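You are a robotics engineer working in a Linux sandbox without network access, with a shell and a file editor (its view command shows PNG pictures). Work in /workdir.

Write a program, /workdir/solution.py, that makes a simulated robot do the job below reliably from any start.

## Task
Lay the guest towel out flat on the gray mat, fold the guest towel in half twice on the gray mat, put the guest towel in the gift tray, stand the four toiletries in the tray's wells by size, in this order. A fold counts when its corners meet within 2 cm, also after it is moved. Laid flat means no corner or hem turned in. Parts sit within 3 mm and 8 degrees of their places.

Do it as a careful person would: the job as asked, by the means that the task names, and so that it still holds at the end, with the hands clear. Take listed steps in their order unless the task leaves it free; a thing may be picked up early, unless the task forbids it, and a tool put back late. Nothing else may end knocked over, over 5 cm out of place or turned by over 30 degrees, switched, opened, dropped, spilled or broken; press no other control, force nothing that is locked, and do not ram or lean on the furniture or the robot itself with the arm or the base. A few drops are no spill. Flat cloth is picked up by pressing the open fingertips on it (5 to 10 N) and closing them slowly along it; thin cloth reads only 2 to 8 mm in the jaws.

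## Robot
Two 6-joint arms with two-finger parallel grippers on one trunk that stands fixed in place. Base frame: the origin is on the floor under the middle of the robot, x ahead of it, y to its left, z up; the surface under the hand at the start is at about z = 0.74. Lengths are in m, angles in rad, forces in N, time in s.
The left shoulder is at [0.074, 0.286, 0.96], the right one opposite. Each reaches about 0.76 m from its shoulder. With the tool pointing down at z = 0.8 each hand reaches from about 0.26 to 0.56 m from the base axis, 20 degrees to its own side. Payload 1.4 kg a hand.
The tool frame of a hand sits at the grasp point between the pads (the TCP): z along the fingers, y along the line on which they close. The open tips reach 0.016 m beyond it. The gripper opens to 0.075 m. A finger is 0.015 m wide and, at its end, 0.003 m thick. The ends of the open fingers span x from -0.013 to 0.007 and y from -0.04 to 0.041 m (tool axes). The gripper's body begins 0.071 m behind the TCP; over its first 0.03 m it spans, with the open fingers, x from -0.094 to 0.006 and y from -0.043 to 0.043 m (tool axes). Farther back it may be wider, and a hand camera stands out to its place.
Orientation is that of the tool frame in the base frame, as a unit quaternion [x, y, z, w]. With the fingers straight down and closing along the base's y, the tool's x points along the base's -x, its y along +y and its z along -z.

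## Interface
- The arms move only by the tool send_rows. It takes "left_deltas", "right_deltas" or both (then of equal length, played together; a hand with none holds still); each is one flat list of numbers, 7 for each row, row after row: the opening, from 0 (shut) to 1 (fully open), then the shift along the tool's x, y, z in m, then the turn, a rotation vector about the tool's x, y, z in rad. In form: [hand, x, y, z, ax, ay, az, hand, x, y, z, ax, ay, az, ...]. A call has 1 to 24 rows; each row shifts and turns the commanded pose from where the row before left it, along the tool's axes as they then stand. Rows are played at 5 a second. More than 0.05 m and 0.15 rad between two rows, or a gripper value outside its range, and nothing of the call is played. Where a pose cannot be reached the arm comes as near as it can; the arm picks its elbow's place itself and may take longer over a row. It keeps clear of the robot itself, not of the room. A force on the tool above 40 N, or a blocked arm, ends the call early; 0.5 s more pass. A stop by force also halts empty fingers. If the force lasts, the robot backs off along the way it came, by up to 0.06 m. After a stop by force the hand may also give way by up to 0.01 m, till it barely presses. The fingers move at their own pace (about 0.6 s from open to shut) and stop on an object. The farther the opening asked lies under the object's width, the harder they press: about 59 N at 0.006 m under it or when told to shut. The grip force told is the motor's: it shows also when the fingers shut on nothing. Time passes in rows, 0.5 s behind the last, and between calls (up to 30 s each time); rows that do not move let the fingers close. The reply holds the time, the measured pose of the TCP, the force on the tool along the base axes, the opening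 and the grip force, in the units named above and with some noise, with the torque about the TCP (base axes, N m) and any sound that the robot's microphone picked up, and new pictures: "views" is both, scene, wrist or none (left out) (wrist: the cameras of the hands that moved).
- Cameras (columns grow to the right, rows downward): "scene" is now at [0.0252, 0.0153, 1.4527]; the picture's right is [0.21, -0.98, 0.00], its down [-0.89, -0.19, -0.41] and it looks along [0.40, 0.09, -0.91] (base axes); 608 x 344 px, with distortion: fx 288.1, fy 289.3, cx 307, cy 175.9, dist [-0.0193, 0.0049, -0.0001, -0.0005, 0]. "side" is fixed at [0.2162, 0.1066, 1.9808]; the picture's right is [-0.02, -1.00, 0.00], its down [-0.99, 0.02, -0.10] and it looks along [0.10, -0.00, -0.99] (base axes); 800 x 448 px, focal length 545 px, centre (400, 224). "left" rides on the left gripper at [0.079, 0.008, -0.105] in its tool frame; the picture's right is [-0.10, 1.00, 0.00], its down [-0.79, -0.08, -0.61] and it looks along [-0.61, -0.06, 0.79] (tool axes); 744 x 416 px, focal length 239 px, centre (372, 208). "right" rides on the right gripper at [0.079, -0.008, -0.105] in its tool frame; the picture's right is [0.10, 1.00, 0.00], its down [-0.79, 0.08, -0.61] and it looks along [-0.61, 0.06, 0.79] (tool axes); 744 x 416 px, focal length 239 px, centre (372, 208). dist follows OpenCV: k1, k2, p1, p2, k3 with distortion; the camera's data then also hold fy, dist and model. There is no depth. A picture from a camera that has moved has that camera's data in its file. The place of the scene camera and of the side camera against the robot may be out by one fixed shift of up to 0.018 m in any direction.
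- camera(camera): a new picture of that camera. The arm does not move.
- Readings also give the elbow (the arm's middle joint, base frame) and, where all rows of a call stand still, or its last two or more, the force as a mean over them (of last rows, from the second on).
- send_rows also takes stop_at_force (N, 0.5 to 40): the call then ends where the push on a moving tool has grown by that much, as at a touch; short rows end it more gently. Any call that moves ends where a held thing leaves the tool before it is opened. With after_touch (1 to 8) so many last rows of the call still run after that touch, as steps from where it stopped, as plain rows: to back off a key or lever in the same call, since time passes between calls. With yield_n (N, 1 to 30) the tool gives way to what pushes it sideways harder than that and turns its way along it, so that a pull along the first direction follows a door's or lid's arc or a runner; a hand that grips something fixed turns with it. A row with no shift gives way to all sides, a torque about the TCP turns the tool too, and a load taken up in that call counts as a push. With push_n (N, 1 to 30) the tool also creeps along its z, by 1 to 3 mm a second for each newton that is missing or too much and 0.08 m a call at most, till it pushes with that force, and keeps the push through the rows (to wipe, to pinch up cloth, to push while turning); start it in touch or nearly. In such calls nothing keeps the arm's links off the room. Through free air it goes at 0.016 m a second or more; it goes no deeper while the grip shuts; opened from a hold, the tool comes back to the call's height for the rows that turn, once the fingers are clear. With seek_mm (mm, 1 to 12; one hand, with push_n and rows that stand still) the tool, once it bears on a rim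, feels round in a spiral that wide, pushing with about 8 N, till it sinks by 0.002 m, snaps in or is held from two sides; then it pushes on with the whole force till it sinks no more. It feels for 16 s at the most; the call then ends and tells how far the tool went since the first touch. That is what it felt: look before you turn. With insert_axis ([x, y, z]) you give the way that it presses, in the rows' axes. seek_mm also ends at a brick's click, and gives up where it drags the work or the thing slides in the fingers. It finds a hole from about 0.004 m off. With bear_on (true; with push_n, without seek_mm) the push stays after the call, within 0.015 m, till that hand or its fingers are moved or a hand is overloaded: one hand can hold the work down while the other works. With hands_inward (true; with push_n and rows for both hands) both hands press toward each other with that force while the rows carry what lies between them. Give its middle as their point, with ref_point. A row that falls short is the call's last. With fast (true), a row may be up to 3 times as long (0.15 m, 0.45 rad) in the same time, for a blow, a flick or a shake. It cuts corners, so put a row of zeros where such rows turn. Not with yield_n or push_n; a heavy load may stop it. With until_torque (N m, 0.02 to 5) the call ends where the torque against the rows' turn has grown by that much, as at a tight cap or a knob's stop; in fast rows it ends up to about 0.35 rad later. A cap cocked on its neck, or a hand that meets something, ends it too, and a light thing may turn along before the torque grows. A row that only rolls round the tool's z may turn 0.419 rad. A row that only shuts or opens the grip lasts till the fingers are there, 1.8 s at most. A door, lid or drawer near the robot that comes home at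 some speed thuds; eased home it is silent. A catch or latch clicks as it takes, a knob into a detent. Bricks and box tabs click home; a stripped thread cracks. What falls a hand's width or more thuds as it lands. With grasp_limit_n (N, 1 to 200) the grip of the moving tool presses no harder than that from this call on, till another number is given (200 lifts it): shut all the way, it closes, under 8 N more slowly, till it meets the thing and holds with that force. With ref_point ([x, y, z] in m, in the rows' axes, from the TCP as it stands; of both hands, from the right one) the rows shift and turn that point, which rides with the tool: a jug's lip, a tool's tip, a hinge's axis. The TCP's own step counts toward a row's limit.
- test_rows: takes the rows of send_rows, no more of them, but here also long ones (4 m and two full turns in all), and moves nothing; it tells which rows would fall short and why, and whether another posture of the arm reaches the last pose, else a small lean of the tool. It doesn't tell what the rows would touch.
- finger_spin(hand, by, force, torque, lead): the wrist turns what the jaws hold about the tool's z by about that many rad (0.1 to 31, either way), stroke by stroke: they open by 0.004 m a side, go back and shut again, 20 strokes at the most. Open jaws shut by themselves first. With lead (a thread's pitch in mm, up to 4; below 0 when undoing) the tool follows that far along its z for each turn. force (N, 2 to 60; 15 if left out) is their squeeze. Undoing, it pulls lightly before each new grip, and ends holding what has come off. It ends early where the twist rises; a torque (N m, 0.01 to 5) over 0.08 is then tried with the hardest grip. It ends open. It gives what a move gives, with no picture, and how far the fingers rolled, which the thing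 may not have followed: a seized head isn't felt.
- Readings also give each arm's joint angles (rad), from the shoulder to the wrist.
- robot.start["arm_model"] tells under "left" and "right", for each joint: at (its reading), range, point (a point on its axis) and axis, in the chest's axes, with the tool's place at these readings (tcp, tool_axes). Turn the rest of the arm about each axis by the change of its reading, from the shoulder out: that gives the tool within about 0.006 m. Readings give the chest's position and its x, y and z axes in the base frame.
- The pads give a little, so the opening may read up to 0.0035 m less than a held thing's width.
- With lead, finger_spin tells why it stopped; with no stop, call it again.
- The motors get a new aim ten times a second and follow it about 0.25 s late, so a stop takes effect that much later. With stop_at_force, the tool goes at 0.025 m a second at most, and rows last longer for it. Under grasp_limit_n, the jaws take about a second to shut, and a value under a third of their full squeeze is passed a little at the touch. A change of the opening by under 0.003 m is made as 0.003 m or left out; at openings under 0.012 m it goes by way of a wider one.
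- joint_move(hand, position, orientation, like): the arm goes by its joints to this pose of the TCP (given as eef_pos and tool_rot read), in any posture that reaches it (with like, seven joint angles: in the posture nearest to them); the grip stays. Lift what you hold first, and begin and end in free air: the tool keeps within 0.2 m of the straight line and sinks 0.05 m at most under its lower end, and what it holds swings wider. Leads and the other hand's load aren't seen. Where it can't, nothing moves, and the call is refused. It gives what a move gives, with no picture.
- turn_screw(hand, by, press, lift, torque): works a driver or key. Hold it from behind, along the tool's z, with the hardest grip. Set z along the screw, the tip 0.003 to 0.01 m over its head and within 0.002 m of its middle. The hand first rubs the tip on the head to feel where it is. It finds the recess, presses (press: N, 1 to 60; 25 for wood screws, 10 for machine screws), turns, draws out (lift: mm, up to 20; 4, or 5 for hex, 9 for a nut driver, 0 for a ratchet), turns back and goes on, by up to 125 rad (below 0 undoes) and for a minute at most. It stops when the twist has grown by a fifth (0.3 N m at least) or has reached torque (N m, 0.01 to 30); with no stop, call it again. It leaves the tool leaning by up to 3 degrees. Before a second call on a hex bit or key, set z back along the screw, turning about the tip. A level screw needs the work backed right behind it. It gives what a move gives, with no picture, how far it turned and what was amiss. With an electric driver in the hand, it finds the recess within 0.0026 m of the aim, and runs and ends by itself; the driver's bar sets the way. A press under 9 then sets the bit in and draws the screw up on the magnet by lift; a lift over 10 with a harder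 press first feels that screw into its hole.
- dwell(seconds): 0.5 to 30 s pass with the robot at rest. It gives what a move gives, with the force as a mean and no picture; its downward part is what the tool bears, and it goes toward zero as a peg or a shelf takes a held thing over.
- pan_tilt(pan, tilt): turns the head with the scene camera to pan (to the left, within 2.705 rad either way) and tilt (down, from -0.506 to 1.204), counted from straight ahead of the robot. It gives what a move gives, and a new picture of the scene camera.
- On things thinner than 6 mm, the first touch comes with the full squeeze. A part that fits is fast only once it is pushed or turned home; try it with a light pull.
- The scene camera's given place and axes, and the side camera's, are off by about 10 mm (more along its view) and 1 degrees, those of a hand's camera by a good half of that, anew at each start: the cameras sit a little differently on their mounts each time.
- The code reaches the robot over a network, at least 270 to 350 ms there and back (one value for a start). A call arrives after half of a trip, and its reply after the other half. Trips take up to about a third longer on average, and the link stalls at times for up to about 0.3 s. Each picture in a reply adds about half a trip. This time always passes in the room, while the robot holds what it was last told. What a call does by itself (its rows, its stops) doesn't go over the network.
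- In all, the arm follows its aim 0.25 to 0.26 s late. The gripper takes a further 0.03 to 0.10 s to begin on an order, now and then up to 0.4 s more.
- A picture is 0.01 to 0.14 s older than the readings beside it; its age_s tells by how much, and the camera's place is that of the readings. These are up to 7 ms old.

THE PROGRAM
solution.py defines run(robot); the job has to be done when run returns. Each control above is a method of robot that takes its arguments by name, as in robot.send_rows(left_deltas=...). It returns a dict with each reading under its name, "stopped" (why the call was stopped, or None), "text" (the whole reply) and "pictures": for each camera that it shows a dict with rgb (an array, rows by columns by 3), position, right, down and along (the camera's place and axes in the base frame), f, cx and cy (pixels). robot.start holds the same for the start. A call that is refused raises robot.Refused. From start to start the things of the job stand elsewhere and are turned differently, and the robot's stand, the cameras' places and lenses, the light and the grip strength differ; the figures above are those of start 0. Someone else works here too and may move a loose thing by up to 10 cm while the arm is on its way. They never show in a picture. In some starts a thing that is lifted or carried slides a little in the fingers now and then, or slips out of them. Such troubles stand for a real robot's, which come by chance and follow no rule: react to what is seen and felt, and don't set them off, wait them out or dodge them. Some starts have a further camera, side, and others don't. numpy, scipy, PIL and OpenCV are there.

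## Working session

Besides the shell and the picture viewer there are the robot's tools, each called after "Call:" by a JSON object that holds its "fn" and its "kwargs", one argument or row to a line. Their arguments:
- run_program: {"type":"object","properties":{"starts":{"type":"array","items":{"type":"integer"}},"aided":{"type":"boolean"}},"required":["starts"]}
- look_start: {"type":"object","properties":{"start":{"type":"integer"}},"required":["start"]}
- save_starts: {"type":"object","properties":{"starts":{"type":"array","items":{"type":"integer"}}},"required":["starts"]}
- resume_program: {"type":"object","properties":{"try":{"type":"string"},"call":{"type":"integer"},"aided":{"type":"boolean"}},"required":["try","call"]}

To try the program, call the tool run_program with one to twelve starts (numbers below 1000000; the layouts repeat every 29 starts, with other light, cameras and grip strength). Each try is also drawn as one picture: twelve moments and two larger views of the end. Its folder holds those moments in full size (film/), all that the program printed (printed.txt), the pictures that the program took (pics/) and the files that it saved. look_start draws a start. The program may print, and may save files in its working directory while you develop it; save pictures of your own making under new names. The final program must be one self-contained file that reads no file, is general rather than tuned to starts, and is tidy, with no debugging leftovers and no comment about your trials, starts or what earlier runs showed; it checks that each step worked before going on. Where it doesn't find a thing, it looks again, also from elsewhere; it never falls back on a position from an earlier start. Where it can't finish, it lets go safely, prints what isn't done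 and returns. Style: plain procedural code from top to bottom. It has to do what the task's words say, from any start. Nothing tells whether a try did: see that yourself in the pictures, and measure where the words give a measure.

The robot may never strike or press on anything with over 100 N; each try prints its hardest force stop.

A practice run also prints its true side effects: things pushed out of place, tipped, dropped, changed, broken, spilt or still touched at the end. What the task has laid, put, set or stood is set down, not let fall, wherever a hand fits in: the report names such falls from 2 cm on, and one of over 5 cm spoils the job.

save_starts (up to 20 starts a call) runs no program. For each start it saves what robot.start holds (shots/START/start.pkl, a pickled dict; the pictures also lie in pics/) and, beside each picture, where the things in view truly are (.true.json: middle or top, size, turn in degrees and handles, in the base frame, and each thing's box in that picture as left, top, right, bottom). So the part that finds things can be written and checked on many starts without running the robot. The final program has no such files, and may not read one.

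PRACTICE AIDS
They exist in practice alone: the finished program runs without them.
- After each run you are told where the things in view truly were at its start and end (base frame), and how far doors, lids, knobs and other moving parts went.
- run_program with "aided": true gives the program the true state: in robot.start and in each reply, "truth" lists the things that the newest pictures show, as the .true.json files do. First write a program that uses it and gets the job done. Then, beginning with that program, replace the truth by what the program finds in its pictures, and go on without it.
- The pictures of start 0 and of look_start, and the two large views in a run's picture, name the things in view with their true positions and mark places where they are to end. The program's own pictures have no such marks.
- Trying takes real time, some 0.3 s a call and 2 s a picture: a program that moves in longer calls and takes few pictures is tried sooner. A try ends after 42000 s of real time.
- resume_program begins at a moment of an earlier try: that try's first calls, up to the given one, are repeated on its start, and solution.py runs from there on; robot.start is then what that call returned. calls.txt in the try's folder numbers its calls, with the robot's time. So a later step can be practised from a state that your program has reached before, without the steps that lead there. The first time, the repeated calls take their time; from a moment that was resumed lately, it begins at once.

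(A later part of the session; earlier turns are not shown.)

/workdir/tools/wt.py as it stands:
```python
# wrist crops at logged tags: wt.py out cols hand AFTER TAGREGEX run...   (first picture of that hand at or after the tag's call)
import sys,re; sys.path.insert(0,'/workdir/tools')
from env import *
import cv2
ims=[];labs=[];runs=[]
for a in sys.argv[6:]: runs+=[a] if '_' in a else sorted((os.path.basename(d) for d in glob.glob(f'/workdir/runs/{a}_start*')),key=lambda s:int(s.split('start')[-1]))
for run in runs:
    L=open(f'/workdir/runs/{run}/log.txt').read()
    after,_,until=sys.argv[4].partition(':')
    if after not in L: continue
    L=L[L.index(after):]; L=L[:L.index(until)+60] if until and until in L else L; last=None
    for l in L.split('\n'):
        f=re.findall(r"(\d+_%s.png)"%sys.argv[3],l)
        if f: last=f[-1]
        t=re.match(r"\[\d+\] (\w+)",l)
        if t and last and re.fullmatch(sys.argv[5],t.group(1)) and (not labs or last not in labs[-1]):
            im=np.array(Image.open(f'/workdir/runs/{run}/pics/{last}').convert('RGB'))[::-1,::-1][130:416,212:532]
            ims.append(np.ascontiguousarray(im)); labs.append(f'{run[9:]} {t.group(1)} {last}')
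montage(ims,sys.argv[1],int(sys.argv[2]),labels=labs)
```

View /workdir/tmp/m2.png

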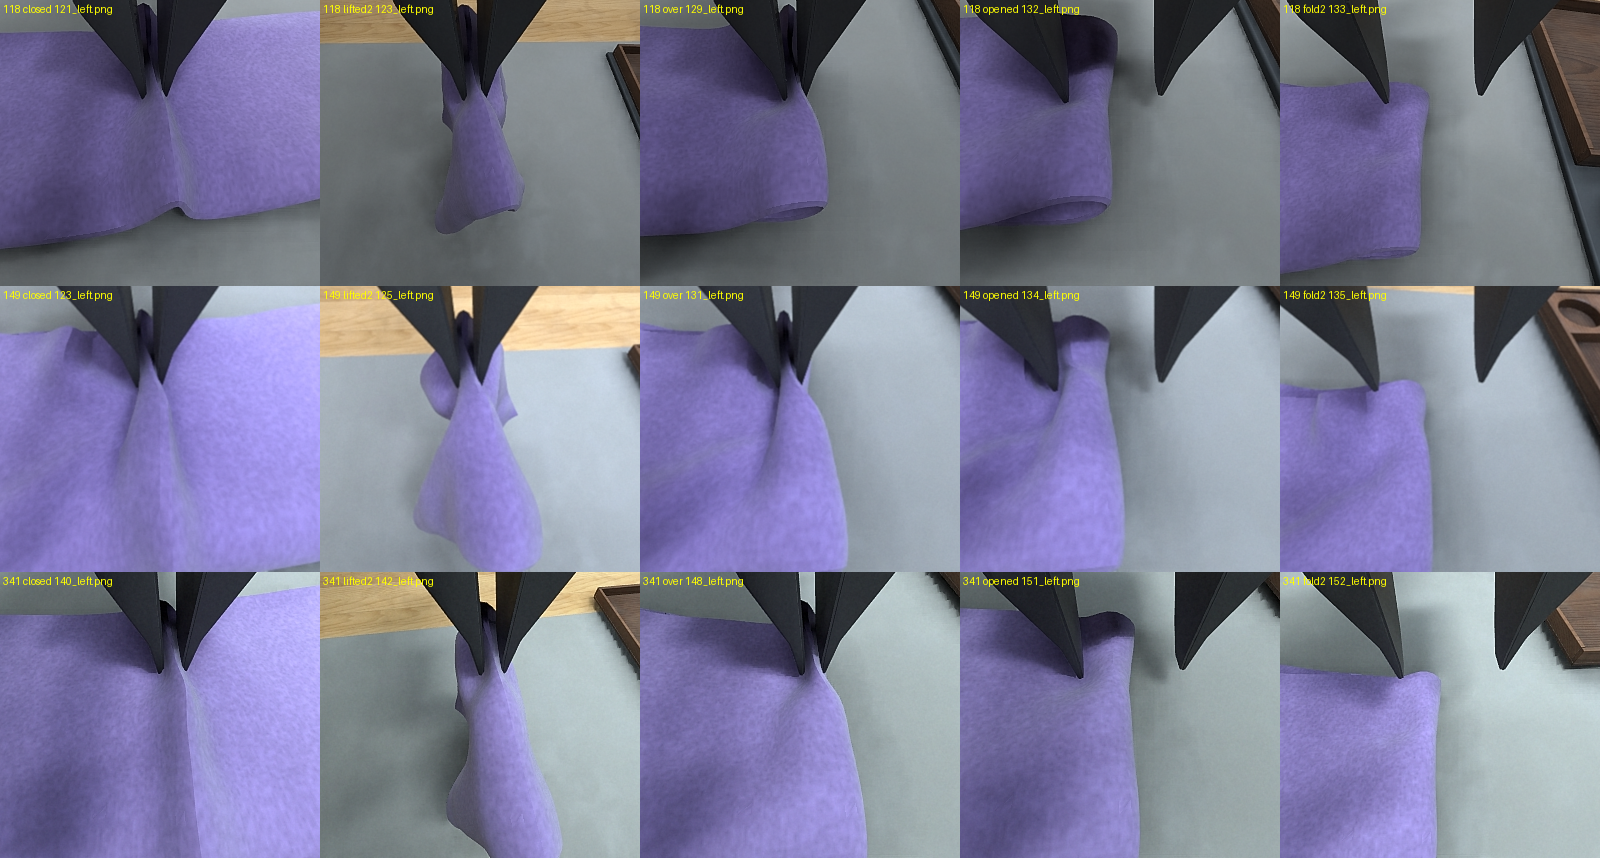

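View /workdir/tmp/m1.png

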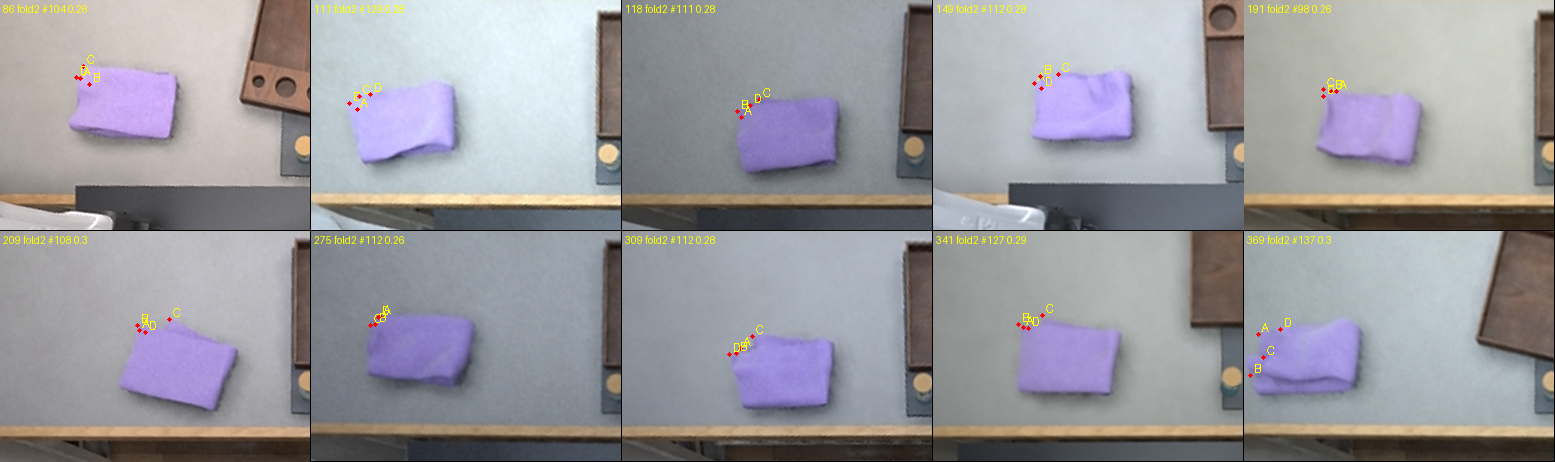

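```bash
cd /workdir; python3 tools/f2.py 018 arc,hover2,pinned,opened,fold2 | awk '/end/{print; next} /arc/{f=1} f{print} /fold2/{f=0}'; python3 tools/f2.py 017 fold2;  python3 tools/f2.py 019 hover2,pinned,opened,fold2 | awk '/end/{print; next} /hover2/{f=1} f{print} /fold2/{f=0}'; python3 tools/wt.py tmp/m2.png 6 left 'fold1 TOWEL:into' 'closed|arc|hover2|pinned|opened|fold2' 019_start111 019_start191 019_start275
```

```text
22 end 'from2': 0.035 real 1494
   arc  (+8.1 +1.0 0.2) (+8.5 +1.6 1.5) (-8.3 -0.3 7.4) (-8.3 -2.4 6.0) top 0.831
   hover2  (+1.1 +0.3 0.2) (+1.5 +0.9 1.5) (-1.1 +0.4 7.2) (-1.4 -1.7 6.0) top 0.822
   pinned  (+1.2 +0.6 0.2) (+1.5 +1.1 1.6) (-1.4 +0.2 3.4) (-1.2 -1.9 2.3) top 0.807
   opened  (-0.2 +0.4 0.2) (+0.1 +0.8 1.7) (+1.1 -0.1 1.6) (-1.0 -1.2 2.4) top 0.794
   fold2  (-0.4 +0.2 0.2) (+0.0 +0.7 1.5) (+1.1 -0.2 1.4) (-0.8 -0.7 2.2) top 0.791
71 end 'from2': 0.065 real 1192
   arc  (+8.5 +0.7 0.2) (+8.8 +0.1 1.4) (-8.0 +0.5 7.7) (-9.4 -1.2 7.0) top 0.834
   hover2  (+1.2 +0.6 0.2) (+1.6 +0.0 1.4) (-0.5 +0.5 6.8) (-2.2 -1.2 6.4) top 0.821
   pinned  (+1.2 +1.1 0.3) (+1.6 +0.6 1.4) (+0.0 +0.0 4.2) (-2.8 -1.7 3.1) top 0.798
   opened  (+0.1 +1.1 0.2) (+0.5 +0.8 1.4) (+3.0 -0.5 1.9) (-3.6 -1.4 2.4) top 0.781
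   fold2  (-1.2 +0.9 0.2) (-0.8 +0.5 1.3) (+1.5 -0.5 0.7) (+0.6 -1.0 2.4) top 0.777
173 end 'from2': 0.065 real 1471
   arc  (+8.2 -0.3 0.3) (+9.6 -1.2 1.4) (-8.1 +2.6 6.5) (-9.8 -1.2 3.9) top 0.816
   hover2  (+2.0 +0.5 0.3) (+3.3 -0.5 1.4) (-1.3 +1.8 5.4) (-4.0 -1.8 3.6) top 0.818
   pinned  (+2.2 +1.1 0.3) (+3.5 +0.1 1.1) (-2.0 +1.4 2.7) (-3.9 -2.7 2.5) top 0.804
   opened  (+1.8 +1.3 0.3) (+3.1 +0.4 0.9) (-1.1 +0.8 4.0) (-4.0 -2.4 2.7) top 0.8
   fold2  (-1.0 +1.6 0.3) (+0.2 +0.7 0.4) (+1.3 +0.5 0.6) (-0.5 -2.7 4.9) top 0.79
176 end 'from2': 0.035 real 1264
   arc  (+8.2 +0.0 0.2) (+8.4 +0.3 2.0) (-8.3 +1.3 13.0) (-8.5 -1.7 10.1) top 0.874
   hover2  (+0.9 +0.2 0.2) (+1.1 +0.5 1.9) (-0.5 +1.0 7.4) (-1.6 -1.9 4.8) top 0.817
   pinned  (+1.2 +0.5 0.2) (+1.4 +1.2 1.1) (-1.3 +0.6 4.3) (-1.2 -2.4 1.6) top 0.796
   opened  (+0.0 +0.7 0.2) (+0.3 +1.3 1.4) (+1.7 +0.4 1.9) (-2.1 -2.3 2.0) top 0.783
   fold2  (-0.8 +0.4 0.2) (-0.5 +1.1 1.1) (+1.0 +0.4 1.2) (+0.2 -1.8 3.5) top 0.778
339 end 'from2': 0.065 real 1490
   arc  (+8.2 +1.4 0.3) (+8.9 +0.3 1.9) (-7.7 +0.5 12.7) (-9.3 -2.3 9.3) top 0.881
   hover2  (+1.5 +1.6 0.3) (+2.1 +0.5 1.9) (-0.3 +0.3 6.8) (-3.3 -2.5 4.1) top 0.818
   pinned  (+1.1 +2.4 0.2) (+1.8 +1.4 1.8) (-0.6 -0.1 4.4) (-2.4 -3.7 2.1) top 0.794
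   opened  (-0.0 +2.2 0.2) (+0.8 +1.2 1.7) (+2.4 -0.1 1.3) (-3.1 -3.2 2.3) top 0.787
   fold2  (-0.9 +1.6 0.2) (-0.0 +0.7 1.6) (+1.4 -0.5 1.5) (-0.4 -1.9 2.9) top 0.784
106 end 'from2': 0.065 real 1394
   fold2  (-0.4 +0.3 0.2) (+0.1 -0.7 0.7) (+0.0 +0.8 1.6) (+0.3 -0.5 3.4) top 0.784
111 end 'from2': 0.05 real 2922
   hover2  (+2.6 +0.6 0.6) (+4.0 -0.3 1.6) (-2.4 +0.6 5.5) (-4.1 -0.9 3.9) top 0.817
   pinned  (+3.1 +1.3 0.6) (+4.6 +0.3 1.5) (-3.3 +0.0 2.4) (-4.4 -1.7 2.3) top 0.798
   opened  (+3.0 +1.4 0.5) (+4.4 +0.5 1.4) (-2.8 -0.0 2.4) (-4.7 -1.8 2.5) top 0.802
   fold2  (-1.6 +1.8 0.2) (-0.1 +0.9 1.0) (+1.9 -0.5 1.0) (-0.3 -2.0 1.7) top 0.776
191 end 'from2': 0.05 real 2849
   hover2  (+1.4 +0.6 0.2) (+2.3 +0.4 0.7) (-1.4 +0.9 7.7) (-2.4 -1.9 5.0) top 0.825
   pinned  (+1.4 +1.0 0.2) (+2.3 +0.7 0.6) (-1.9 +0.5 4.6) (-1.8 -2.4 1.7) top 0.8
   opened  (-0.4 +1.0 0.2) (+0.5 +0.8 0.6) (+1.3 +0.2 1.5) (-1.2 -2.1 3.7) top 0.787
   fold2  (-0.8 +0.9 0.2) (+0.1 +0.8 0.6) (+0.9 +0.4 1.6) (-0.3 -2.1 3.5) top 0.785
275 end 'from2': 0.05 real 3049
   hover2  (+3.0 +0.7 0.3) (+3.1 -1.7 1.7) (-2.6 +0.2 6.0) (-3.6 +0.7 5.1) top 0.825
   pinned  (+3.1 +1.6 0.3) (+3.5 -0.4 1.7) (-2.7 -0.6 2.7) (-3.8 -0.6 2.5) top 0.801
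   opened  (-0.0 +1.4 0.3) (+0.4 -0.5 0.9) (+1.1 -0.8 1.4) (-1.5 -0.2 3.2) top 0.785
   fold2  (-0.1 +1.4 0.3) (+0.3 -0.5 0.9) (+1.0 -0.9 1.4) (-1.2 +0.1 2.3) top 0.783
369 end 'from2': 0.05 real 2748
   hover2  (+3.7 +3.4 0.2) (+4.7 -5.0 1.8) (-2.8 -2.0 7.6) (-5.6 +3.6 5.3) top 0.821
   pinned  (+4.9 +3.5 0.2) (+5.0 -5.5 1.9) (-4.2 -1.9 5.4) (-5.8 +3.9 2.0) top 0.801
   opened  (+3.0 +3.5 0.2) (+3.1 -5.6 2.0) (-0.3 -1.9 3.6) (-5.7 +3.9 3.7) top 0.8
   fold2  (+1.8 +3.5 0.2) (+1.9 -5.6 2.0) (-0.6 -2.0 1.9) (-3.1 +4.0 1.0) top 0.787
```

```bash
cd /workdir; ls; wc -l src/*.py
```

```text
__pycache__
pics
runs
shots
solution.py
src
start0
tmp
tools
  138 src/a_base.py
  113 src/b_move.py
  229 src/c_see.py
  148 src/d_survey.py
   64 src/dev.py
   88 src/e_tray.py
  124 src/f_hand.py
  120 src/g_towel.py
  297 src/h_cloth.py
  133 src/i_fold.py
  107 src/x2.py
   63 src/x3.py
   69 src/x4.py
   21 src/x5.py
   33 src/x6.py
   37 src/x7.py
   25 src/xp.py
 1809 total
```

```bash
cd /workdir; cat src/a_base.py src/b_move.py src/c_see.py
```

```text
import re

import numpy as np
import cv2
from scipy import ndimage
from scipy.spatial import cKDTree
from scipy.spatial.transform import Rotation

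HANDS = ("left", "right")
SIDE = {"left": 1.0, "right": -1.0}
UP = np.array([0.0, 0.0, 1.0])
JAW = 0.075
TIP = 0.016
TABLE = 0.74

state = {}


def unit(v):
    v = np.asarray(v, float)
    return v / np.maximum(np.linalg.norm(v, axis=-1, keepdims=True), 1e-12)


def length(v):
    return np.linalg.norm(v, axis=-1)


def turn(vector):
    return cv2.Rodrigues(np.asarray(vector, float))[0]


def turn_vector(matrix):
    return Rotation.from_matrix(matrix).as_rotvec()


def wrap(angle, period=2 * np.pi):
    return (angle + period / 2) % period - period / 2


def heading(v):
    return float(np.arctan2(v[1], v[0]))


def ray(angle):
    return np.stack([np.cos(angle), np.sin(angle)], -1)


def left_of(v):
    return np.asarray(v)[..., 1::-1] * [-1, 1]


def at(xy, z):
    xy = np.asarray(xy, float)[..., :2]
    return np.concatenate([xy, np.zeros_like(xy[..., :1]) + np.asarray(z)[..., None]], -1)


# ---------------------------------------------------------------- the arms

LOW = np.array([-2.58, -1.535, 0.035, -1.535, 0.035, -2.059])
HIGH = np.array([3.02, 2.059, 3.054, 1.535, 3.106, 2.059])
UPPER_ARM, FOREARM, CROOK = 0.264, np.hypot(0.245, 0.06), np.arctan2(0.06, 0.245)
WRIST = np.array([-0.044, 0.0, -0.1664])


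def arm_base(hand):
    return np.array([0.06, 0.3 * SIDE[hand]])


def bearing(hand, p):
    return heading(np.asarray(p)[:2] - arm_base(hand))


def tool_axes(yaw, tilt=0.0, toward=0.0):
    """Fingers down, turned by yaw, then leaned so that they point toward a heading."""
    lean = turn(np.array([np.sin(toward), -np.cos(toward), 0.0]) * tilt)
    return lean @ turn(UP * yaw) @ np.diag([-1.0, 1.0, -1.0])


def joint_angles(hand, p, R):
    """Joint angles for tool poses (any leading shape), and the arm's spare length."""
    wrist = p + R @ WRIST
    d = wrist[..., :2] - arm_base(hand)
    azimuth = np.arctan2(d[..., 1], d[..., 0])
    out = at(ray(azimuth), 0.0)
    across = at(left_of(out), 0.0)
    z = R[..., 2]
    pitch = np.arctan2((z * out).sum(-1), z[..., 2]) % (2 * np.pi)
    hinge = out * np.cos(pitch)[..., None] - UP * np.sin(pitch)[..., None]
    swing = np.arcsin(np.clip((z * across).sum(-1), -1, 1))
    roll = np.arctan2(-(hinge * R[..., 1]).sum(-1), (hinge * R[..., 0]).sum(-1))
    r = length(d) - 0.02 - 0.074 * np.sin(pitch)
    h = wrist[..., 2] - 0.96 - 0.074 * np.cos(pitch)
    span = np.hypot(r, h)
    bend = np.arccos(np.clip((span ** 2 - UPPER_ARM ** 2 - FOREARM ** 2) / (2 * UPPER_ARM * FOREARM), -1, 1))
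    shoulder = np.arctan2(r, h) - np.arctan2(FOREARM * np.sin(bend), UPPER_ARM + FOREARM * np.cos(bend))
    elbow = bend + CROOK
    s = SIDE[hand]
    q = np.stack([-s * azimuth, shoulder, elbow, pitch - shoulder - elbow, np.pi / 2 + s * swing, -s * roll], -1)
    return q, UPPER_ARM + FOREARM - span


def reach_margin(hand, p, R):
    """How far inside its limits the arm is at these poses, in rad; below zero is out of reach."""
    q, spare = joint_angles(hand, p, R)
    return np.minimum(np.minimum(q - LOW, HIGH - q).min(-1), spare * 10)


def joint_lines(hand, p, R):
    """Each joint's axis, a point on it, and the lever at which the hand's weight bends it."""
    q = joint_angles(hand, p, R)[0]
    out = at(ray(-SIDE[hand] * q[0]), 0.0)
    across = at(left_of(out), 0.0)
    pitches = np.array([np.pi / 2, q[1], q[1] + q[2] - CROOK, q[1:4].sum(), q[1:4].sum() + np.pi / 2])
    links = np.outer(np.sin(pitches), out) + np.outer(np.cos(pitches), UP)
    points = at(arm_base(hand), 0.96) + np.cumsum(links * [[0.02], [UPPER_ARM], [FOREARM], [0.074], [0]], 0)
    points = np.vstack([at(arm_base(hand), 0.96), points])
    levers = (points[5] + 0.05 * R[:, 2] - points) @ out * [0, 1, 1, 1, 0, 0]
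    return [UP, across, across, across, links[4], R[:, 2]], points, levers


def true_pose(hand, p, R, error=None, lines=None):
    """Where the tool really is at a reading; error holds six joint offsets, a sag and a shift."""
    error = state["error"][hand] if error is None else error
    axes, points, levers = lines or joint_lines(hand, p, R)
    for k in range(5, -1, -1):
        bent = turn(axes[k] * (error[k] + error[6] * levers[k]))
        p, R = points[k] + bent @ (p - points[k]), bent @ R
    return p + error[7:10], R


def reading_for(hand, p, R):
    """The reading at which the tool really is at this pose."""
    read_p, read_R = p, R
    for _ in range(4):
        got_p, got_R = true_pose(hand, read_p, read_R)
        read_p, read_R = read_p + p - got_p, turn(turn_vector(R @ got_R.T)) @ read_R
    return read_p, read_R


# ---------------------------------------------------------------- moving

def reading(hand, reply=None):
    reply = reply or state["reply"]
    return np.array(reply[hand + "_eef_pos"]), Rotation.from_quat(reply[hand + "_tool_rot"]).as_matrix()


def measured(hand):
    return true_pose(hand, *reading(hand))


def fingertip(hand):
    p, R = measured(hand)
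    return p + R[:, 2] * TIP


def grip_width(hand):
    return state["reply"][hand + "_grip_width"]


def begin(robot):
    state.clear()
    state.update(robot=robot, reply=robot.start, head=np.zeros(6), cast={}, solids={})
    state["error"] = {h: np.zeros(13) for h in HANDS}
    state["mount"] = {h: np.zeros(3) for h in HANDS}
    state["sent"] = {h: reading(h) for h in HANDS}
    state["aim"] = {h: reading(h) for h in HANDS}
    state["jaw"] = {h: min(grip_width(h), JAW) for h in HANDS}


def step(p=None, R=None, jaw=None, rows=1):
    """One leg of a path; what is left out stays as it was."""
    return p, R, jaw, rows


def move(paths, speed=0.045, views=None, **options):
    """Play paths of equally many legs, one for each hand that moves; speed is in m a row.

    Returns whether they were played to their end."""
    fast = speed > 0.045
    spin = 0.33 if fast else 0.125
    poses = {h: [(*state["aim"][h], state["jaw"][h])] for h in paths}
    for legs in zip(*paths.values()):
        ends, count = {}, 1
        for hand, (p, R, jaw, rows) in zip(paths, legs):
            p0, R0, jaw0 = poses[hand][-1]
            shift = np.zeros(3) if p is None else np.asarray(p, float) - p0
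            twist = np.zeros(3) if R is None else turn_vector(R0.T @ R)
            ends[hand] = shift, twist, 0.0 if jaw is None else jaw - jaw0
            count = max(count, rows, int(np.ceil(max(length(shift) / speed, length(twist) / spin) - 1e-6)))
        for hand, (shift, twist, widen) in ends.items():
            p0, R0, jaw0 = poses[hand][-1]
            poses[hand] += [(p0 + shift * t, R0 @ turn(twist * t), jaw0 + widen * t)
                            for t in np.arange(1, count + 1) / count]
    total, first, misses = len(next(iter(poses.values()))) - 1, 0, 0
    while first < total:
        last = min(first + 24, total)
        call, sent = dict(options), {}
        for hand, track in poses.items():
            rows, sent[hand] = [], [state["sent"][hand]]
            for before, (p, R, jaw) in zip(track[first:last], track[first + 1:last + 1]):
                p0, R0 = sent[hand][-1]
                still = length(p - before[0]) < 1e-9 and np.abs(R - before[1]).max() < 1e-9
                p1, R1 = (p0, R0) if still else reading_for(hand, p, R)
                shift, twist = R0.T @ (p1 - p0), turn_vector(R0.T @ R1) * (not still)
                scale = 1 / max(1, length(shift) / (0.149 if fast else 0.0495), length(twist) / (0.44 if fast else 0.148))
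                rows += [np.clip(jaw / JAW, 0, 1), *shift * scale, *twist * scale]
                sent[hand].append((p0 + R0 @ shift * scale, R0 @ turn(twist * scale)))
            call[hand + "_deltas"] = [float(v) for v in rows]
        if fast:
            call["fast"] = True
        if views and last == total:
            call["views"] = views
        reply = state["reply"] = state["robot"].send_rows(**call)
        short = {h: int(row) for h, row in re.findall(r"(left|right) hand out of reach.*?row (\d+)", reply["text"])}
        played = min(short.values(), default=last - first)
        for hand, track in poses.items():
            state["sent"][hand] = sent[hand][played]
            state["aim"][hand], state["jaw"][hand] = track[first + played][:2], track[first + played][2]
            p, R = reading(hand)
            astray = length(p - sent[hand][played][0]) > (0.05 if state["jaw"][hand] == 0 else 0.03)
            if reply["stopped"] or hand in short or "push_n" in options or astray:
                row = np.argmin([length(q - p) + 0.1 * length(turn_vector(R.T @ Q)) - 1e-6 * k
                                 for k, (q, Q) in enumerate(sent[hand])])
                state["sent"][hand] = p, R if hand in short or reply["stopped"] else sent[hand][row][1]
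                state["aim"][hand] = true_pose(hand, *state["sent"][hand])
                if reply["stopped"]:
                    state["jaw"][hand] = track[first + max(row, 1)][2]
        first, misses = first + max(played, 1), misses + bool(short)
        if reply["stopped"] or misses > 8:
            return False
    return all(length(state["aim"][h][0] - track[-1][0]) < 0.015 for h, track in poses.items()) or not short


def settle(goals, within=0.0015, tries=3, views=None):
    """Lead the soft arms onto their goals (position and axes) by aiming past them."""
    for attempt in range(tries):
        paths = {}
        for hand, (p, R) in goals.items():
            now_p, now_R = measured(hand)
            twist = turn_vector(R @ now_R.T)
            if length(p - now_p) > within or length(twist) > 0.02:
                aim_p, aim_R = state["aim"][hand]
                shift = (p - now_p) * min(1.0, 0.02 / max(length(p - now_p), 1e-9))
                twist *= min(0.7, 0.06 / max(length(twist), 1e-9))
                paths[hand] = [step(aim_p + shift, turn(twist) @ aim_R)]
        if not paths:
            break
        move(paths)
    if views:
        move({hand: [step()] for hand in goals}, views=views)


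# ---------------------------------------------------------------- cameras

LIGHT, WARM, TRAY = range(3)
FINGER = np.array([[0.007, 0, 0.016], [-0.007, 0, 0.016], [0.007, 0.003, 0.016], [-0.007, 0.003, 0.016],
                   [0.003, 0.009, -0.007], [0.014, 0, -0.066], [0.01, 0.024, -0.066],
                   [-0.06, 0, -0.058], [-0.05, 0.024, -0.066]])
NEAR_TIP = np.array([0.007, 0.0, 0.015])


def picture(name, reply=None):
    """A picture with its camera's data, as the robot tells them."""
    reply = reply or state["reply"]
    shown = reply["pictures"][name]
    view = dict(name=name, rgb=shown["rgb"], dist=shown.get("dist"),
                f=np.array([shown["f"], shown.get("fy", shown["f"])]), c=np.array([shown["cx"], shown["cy"]]) - 0.5)
    p, R = np.array(shown["position"], float), np.column_stack([shown["right"], shown["down"], shown["along"]])
    if name in HANDS:
        tool_p, tool_R = view["reading"] = reading(name, reply)
        view.update(lines=joint_lines(name, tool_p, tool_R), jaw=reply[name + "_grip_width"])
        p, R = tool_R.T @ (p - tool_p), tool_R.T @ R
    view["told"] = p, R
    return placed(view)


def placed(view, error=None):
    """The picture with its camera put where it really is."""
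    name, (p, R) = view["name"], view["told"]
    if name not in HANDS:
        error = state["head"] if error is None else error
        return {**view, "p": p + error[3:], "R": turn(error[:3]) @ R}
    error = state["error"][name] if error is None else error
    tool_p, tool_R = true_pose(name, *view["reading"], error, view["lines"])
    askew = turn(error[10:])
    p = NEAR_TIP + askew @ (p + state["mount"][name] - NEAR_TIP)
    return {**view, "p": tool_p + tool_R @ p, "R": tool_R @ askew @ R, "tool": (tool_p, tool_R)}


def nudged(view, change):
    """The picture with its camera, and its hand, turned about the camera and shifted."""
    askew = turn(change[:3])
    moved = {**view, "p": view["p"] + change[3:], "R": askew @ view["R"]}
    if "tool" in view:
        moved["tool"] = moved["p"] + askew @ (view["tool"][0] - view["p"]), askew @ view["tool"][1]
    return moved


def look(name):
    """A new picture, with its colours worked out."""
    state["reply"] = {**state["reply"], **state["robot"].camera(camera=name)}
    return seen(name)


def seen(name, reply=None):
    return with_colours(picture(name, reply))


def distort(view, xy):
    if view["dist"] is None:
        return xy
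    k1, k2, p1, p2, k3 = view["dist"]
    x, y = xy[..., 0], xy[..., 1]
    r = np.minimum(x * x + y * y, 4.0)
    gain = 1 + r * (k1 + r * (k2 + r * k3))
    return np.stack([x * gain + 2 * p1 * x * y + p2 * (r + 2 * x * x),
                     y * gain + 2 * p2 * x * y + p1 * (r + 2 * y * y)], -1)


def project(view, points):
    local = (np.asarray(points) - view["p"]) @ view["R"]
    return distort(view, local[..., :2] / np.maximum(local[..., 2:], 1e-3)) * view["f"] + view["c"]


def rays(view, pixels):
    shown = (np.asarray(pixels, float) - view["c"]) / view["f"]
    xy = shown
    for _ in range(4):
        xy = xy + shown - distort(view, xy)
    return np.concatenate([xy, np.ones_like(xy[..., :1])], -1) @ view["R"].T


def on_level(view, pixels, z):
    d = rays(view, pixels)
    return view["p"] + d * (z - view["p"][2]) / np.minimum(d[..., 2:], -1e-3)


def sample(image, pixels, outside=0.0):
    """The image's values at these pixels (any leading shape)."""
    return ndimage.map_coordinates(image, [pixels[..., 1], pixels[..., 0]], output=np.float32, order=1, cval=outside)


def covered(view, points):
    """The pixels that the hull of these points covers."""
    mask = np.zeros(view["rgb"].shape[:2], np.uint8)
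    pixels = np.round(np.clip(project(view, points), -5000, 5000)).astype(np.int32)
    cv2.fillConvexPoly(mask, cv2.convexHull(pixels.reshape(-1, 2)), 1)
    return mask > 0


def grown(mask, pixels):
    disc = cv2.getStructuringElement(cv2.MORPH_ELLIPSE, (2 * abs(pixels) + 1,) * 2)
    return (cv2.dilate if pixels > 0 else cv2.erode)(mask.astype(np.uint8), disc) > 0


def finger_points(jaw, side):
    return (FINGER + [0, jaw / 2, 0]) * [1, side, 1]


def ramp(value, low, high):
    return np.clip((value - low) / (high - low), 0, 1)


def with_colours(view):
    """Add lightness, red and yellow tint (zero on the mat), and what the camera's own hand hides."""
    level = np.log(cv2.GaussianBlur(view["rgb"].astype(np.float32), (0, 0), 0.7) + 6)
    light, red, yellow = level.mean(2), level[..., 0] - level[..., 1], level[..., 1] - level[..., 2]
    gray = (np.hypot(red, yellow) < 0.17) & (light >= np.median(light))
    guess = (np.median(red[gray]), np.median(yellow[gray])) if gray.any() else (0.0, 0.0)
    cast = state["cast"].get(view["name"], guess)
    red, yellow = red - cast[0], yellow - cast[1]
    hidden = np.zeros(light.shape, bool)
    if view["name"] in HANDS:
        p, R = view["tool"]
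        body = np.array([[0.006, y, z] for y in (-0.05, 0.05) for z in (-0.058, -0.11)])
        for part in (finger_points(view["jaw"], 1), finger_points(view["jaw"], -1), body):
            hidden |= covered(view, p + part @ R.T)
        hidden = grown(hidden, 4)
    brown = ramp(red, 0.06, 0.16) * ramp(1.1 * red - yellow, -0.02, 0.06) * ramp(yellow, -0.02, 0.04)
    maps = [light, 1.5 * np.clip(yellow, 0, 0.6), cv2.GaussianBlur(brown, (0, 0), 0.7)]
    return {**view, "light": light, "red": red, "yellow": yellow, "cast": cast, "hidden": hidden, "maps": maps}


def fingertip_pixels(rgb):
    value = cv2.GaussianBlur(rgb.astype(np.float32), (0, 0), 0.7).max(2)
    tips = []
    for x0, x1 in ((255, 365), (380, 490)):
        part = value[130:260, x0:x1]
        dark, light = np.percentile(part, [8, 80])
        labels, _ = ndimage.label(part < dark + min(0.45 * (light - dark), 35))
        foot = labels[-1][labels[-1] > 0]
        if not len(foot):
            return None
        ys, xs = np.nonzero(labels == np.bincount(foot).argmax())
        if ys.min() < 4:
            return None
        x = xs[ys <= ys.min() + 2].mean()
        line = ys.min() + np.linspace(-4, 4, 81)
        column = ndimage.map_coordinates(part, [line, np.full(81, x)], order=1)
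        tips.append((x + x0, line[np.argmax(column < (column[0] + column[-1]) / 2)] + 130))
    return np.array(tips)


def mount_error(view):
    """How far a hand camera sits off its told place, as the open fingertips show it, or None."""
    pixels = fingertip_pixels(view["rgb"])
    if pixels is None:
        return None
    p, R = view["told"]
    d = rays({**view, "R": R}, pixels)
    span = np.array([0.0, view["jaw"] + 0.0032, 0.0])
    depth = np.linalg.lstsq(np.column_stack([-d[0], d[1]]), span, rcond=None)[0]
    error = NEAR_TIP - p - depth @ d / 2
    return error if length(depth[1] * d[1] - depth[0] * d[0] - span) < 0.002 and length(error) < 0.035 else None


# ---------------------------------------------------------------- fitting outlines

def edge(points, tangents, falling, channel, shown=True):
    """Points of an outline; the picture's channel falls across it toward `falling`."""
    rows = np.zeros((len(points), 11))
    rows[:, :3], rows[:, 3:6], rows[:, 6:9], rows[:, 9], rows[:, 10] = points, tangents, falling, channel, shown
    return rows


def straight_edge(a, b, falling, channel, shown=True, count=24):
    return edge(a + np.outer(np.linspace(0.03, 0.97, count), b - a), unit(b - a), falling, channel, shown)


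def find_edges(view, rows, window):
    """Look across an outline for the picture's edges: pixels, normals, offsets, trust and whether in view."""
    pixels = project(view, rows[:, :3])
    normals = unit(left_of(project(view, rows[:, :3] + 1e-3 * rows[:, 3:6]) - pixels))
    normals *= np.sign(((project(view, rows[:, :3] + 1e-3 * rows[:, 6:9]) - pixels) * normals).sum(1))[:, None]
    along = np.arange(-window - 3, window + 3.1, 0.5)
    track = pixels[:, None] + normals[:, None] * along[:, None]
    blocked = sample(view["hidden"], track, 1.0) > 0
    profile = np.zeros(blocked.shape, np.float32)
    for channel in np.unique(rows[:, 9]).astype(int):
        profile[rows[:, 9] == channel] = sample(view["maps"][channel], track[rows[:, 9] == channel])
    blur = 1.5 + window / 8
    fall = -2.5 * blur * ndimage.gaussian_filter1d(profile, blur, axis=1, order=1)
    fall[ndimage.maximum_filter1d(blocked, int(5 * blur), axis=1)] = 0
    score = np.minimum(fall, 0.5 + 0.1 * fall) * np.exp(-0.7 * (along / window) ** 2)
    score[(fall < np.roll(fall, 1, 1)) | (fall < np.roll(fall, -1, 1))] = -1
    best = np.argmax(score[:, 4:-4], 1) + 4
    before, peak, after = (fall[np.arange(len(rows)), best + k] for k in (-1, 0, 1))
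    offsets = along[best] + np.clip(0.25 * (before - after) / np.minimum(before - 2 * peak + after, -1e-6), -1, 1)
    in_view = rows[:, 10] * ~blocked[:, len(along) // 2] * ((rows[:, :3] - view["p"]) @ view["R"][:, 2] > 0.03)
    return pixels, normals, offsets, ramp(peak, 0.08, 0.3) * in_view, in_view


def fit_outlines(sights, x, spread, windows, centre=None):
    """Fit parameters to pictures. A sight is (outline, indices it depends on); outline(x) gives (view, edge rows).

    Returns the parameters, and for each sight how many points are in view and how many lie on an edge."""
    x = np.array(x, float)
    centre = x.copy() if centre is None else centre
    for window in windows:
        slopes, offsets, trust, counts = [], [], [], []
        for outline, used in sights:
            view, rows = outline(x)
            pixels, normals, offset, weight, in_view = find_edges(view, rows, window)
            slope = np.zeros((len(rows), len(x)))
            for k in used:
                near_view, near_rows = outline(x + 1e-5 * (np.arange(len(x)) == k))
                slope[:, k] = ((project(near_view, near_rows[:, :3]) - pixels) * normals).sum(1) / 1e-5
            slopes.append(slope * (weight > 0)[:, None])
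            offsets.append(offset)
            trust.append(weight)
            counts.append((in_view.sum(), (weight * (np.abs(offset) < 1.5)).sum()))
        J, offset, weight = np.vstack(slopes), np.concatenate(offsets), np.concatenate(trust)
        prior = np.diag((max(window / 2, 1.5) / np.asarray(spread)) ** 2)
        change = np.zeros(len(x))
        for scale in (1.0, 0.6, 0.4, 0.3):
            w = weight / (1 + ((offset - J @ change) / (scale * window)) ** 2) ** 2
            change = np.linalg.solve(J.T @ (J * w[:, None]) + prior, J.T @ (w * offset) - prior @ (x - centre))
        x += change
    return x, np.array(counts)
```

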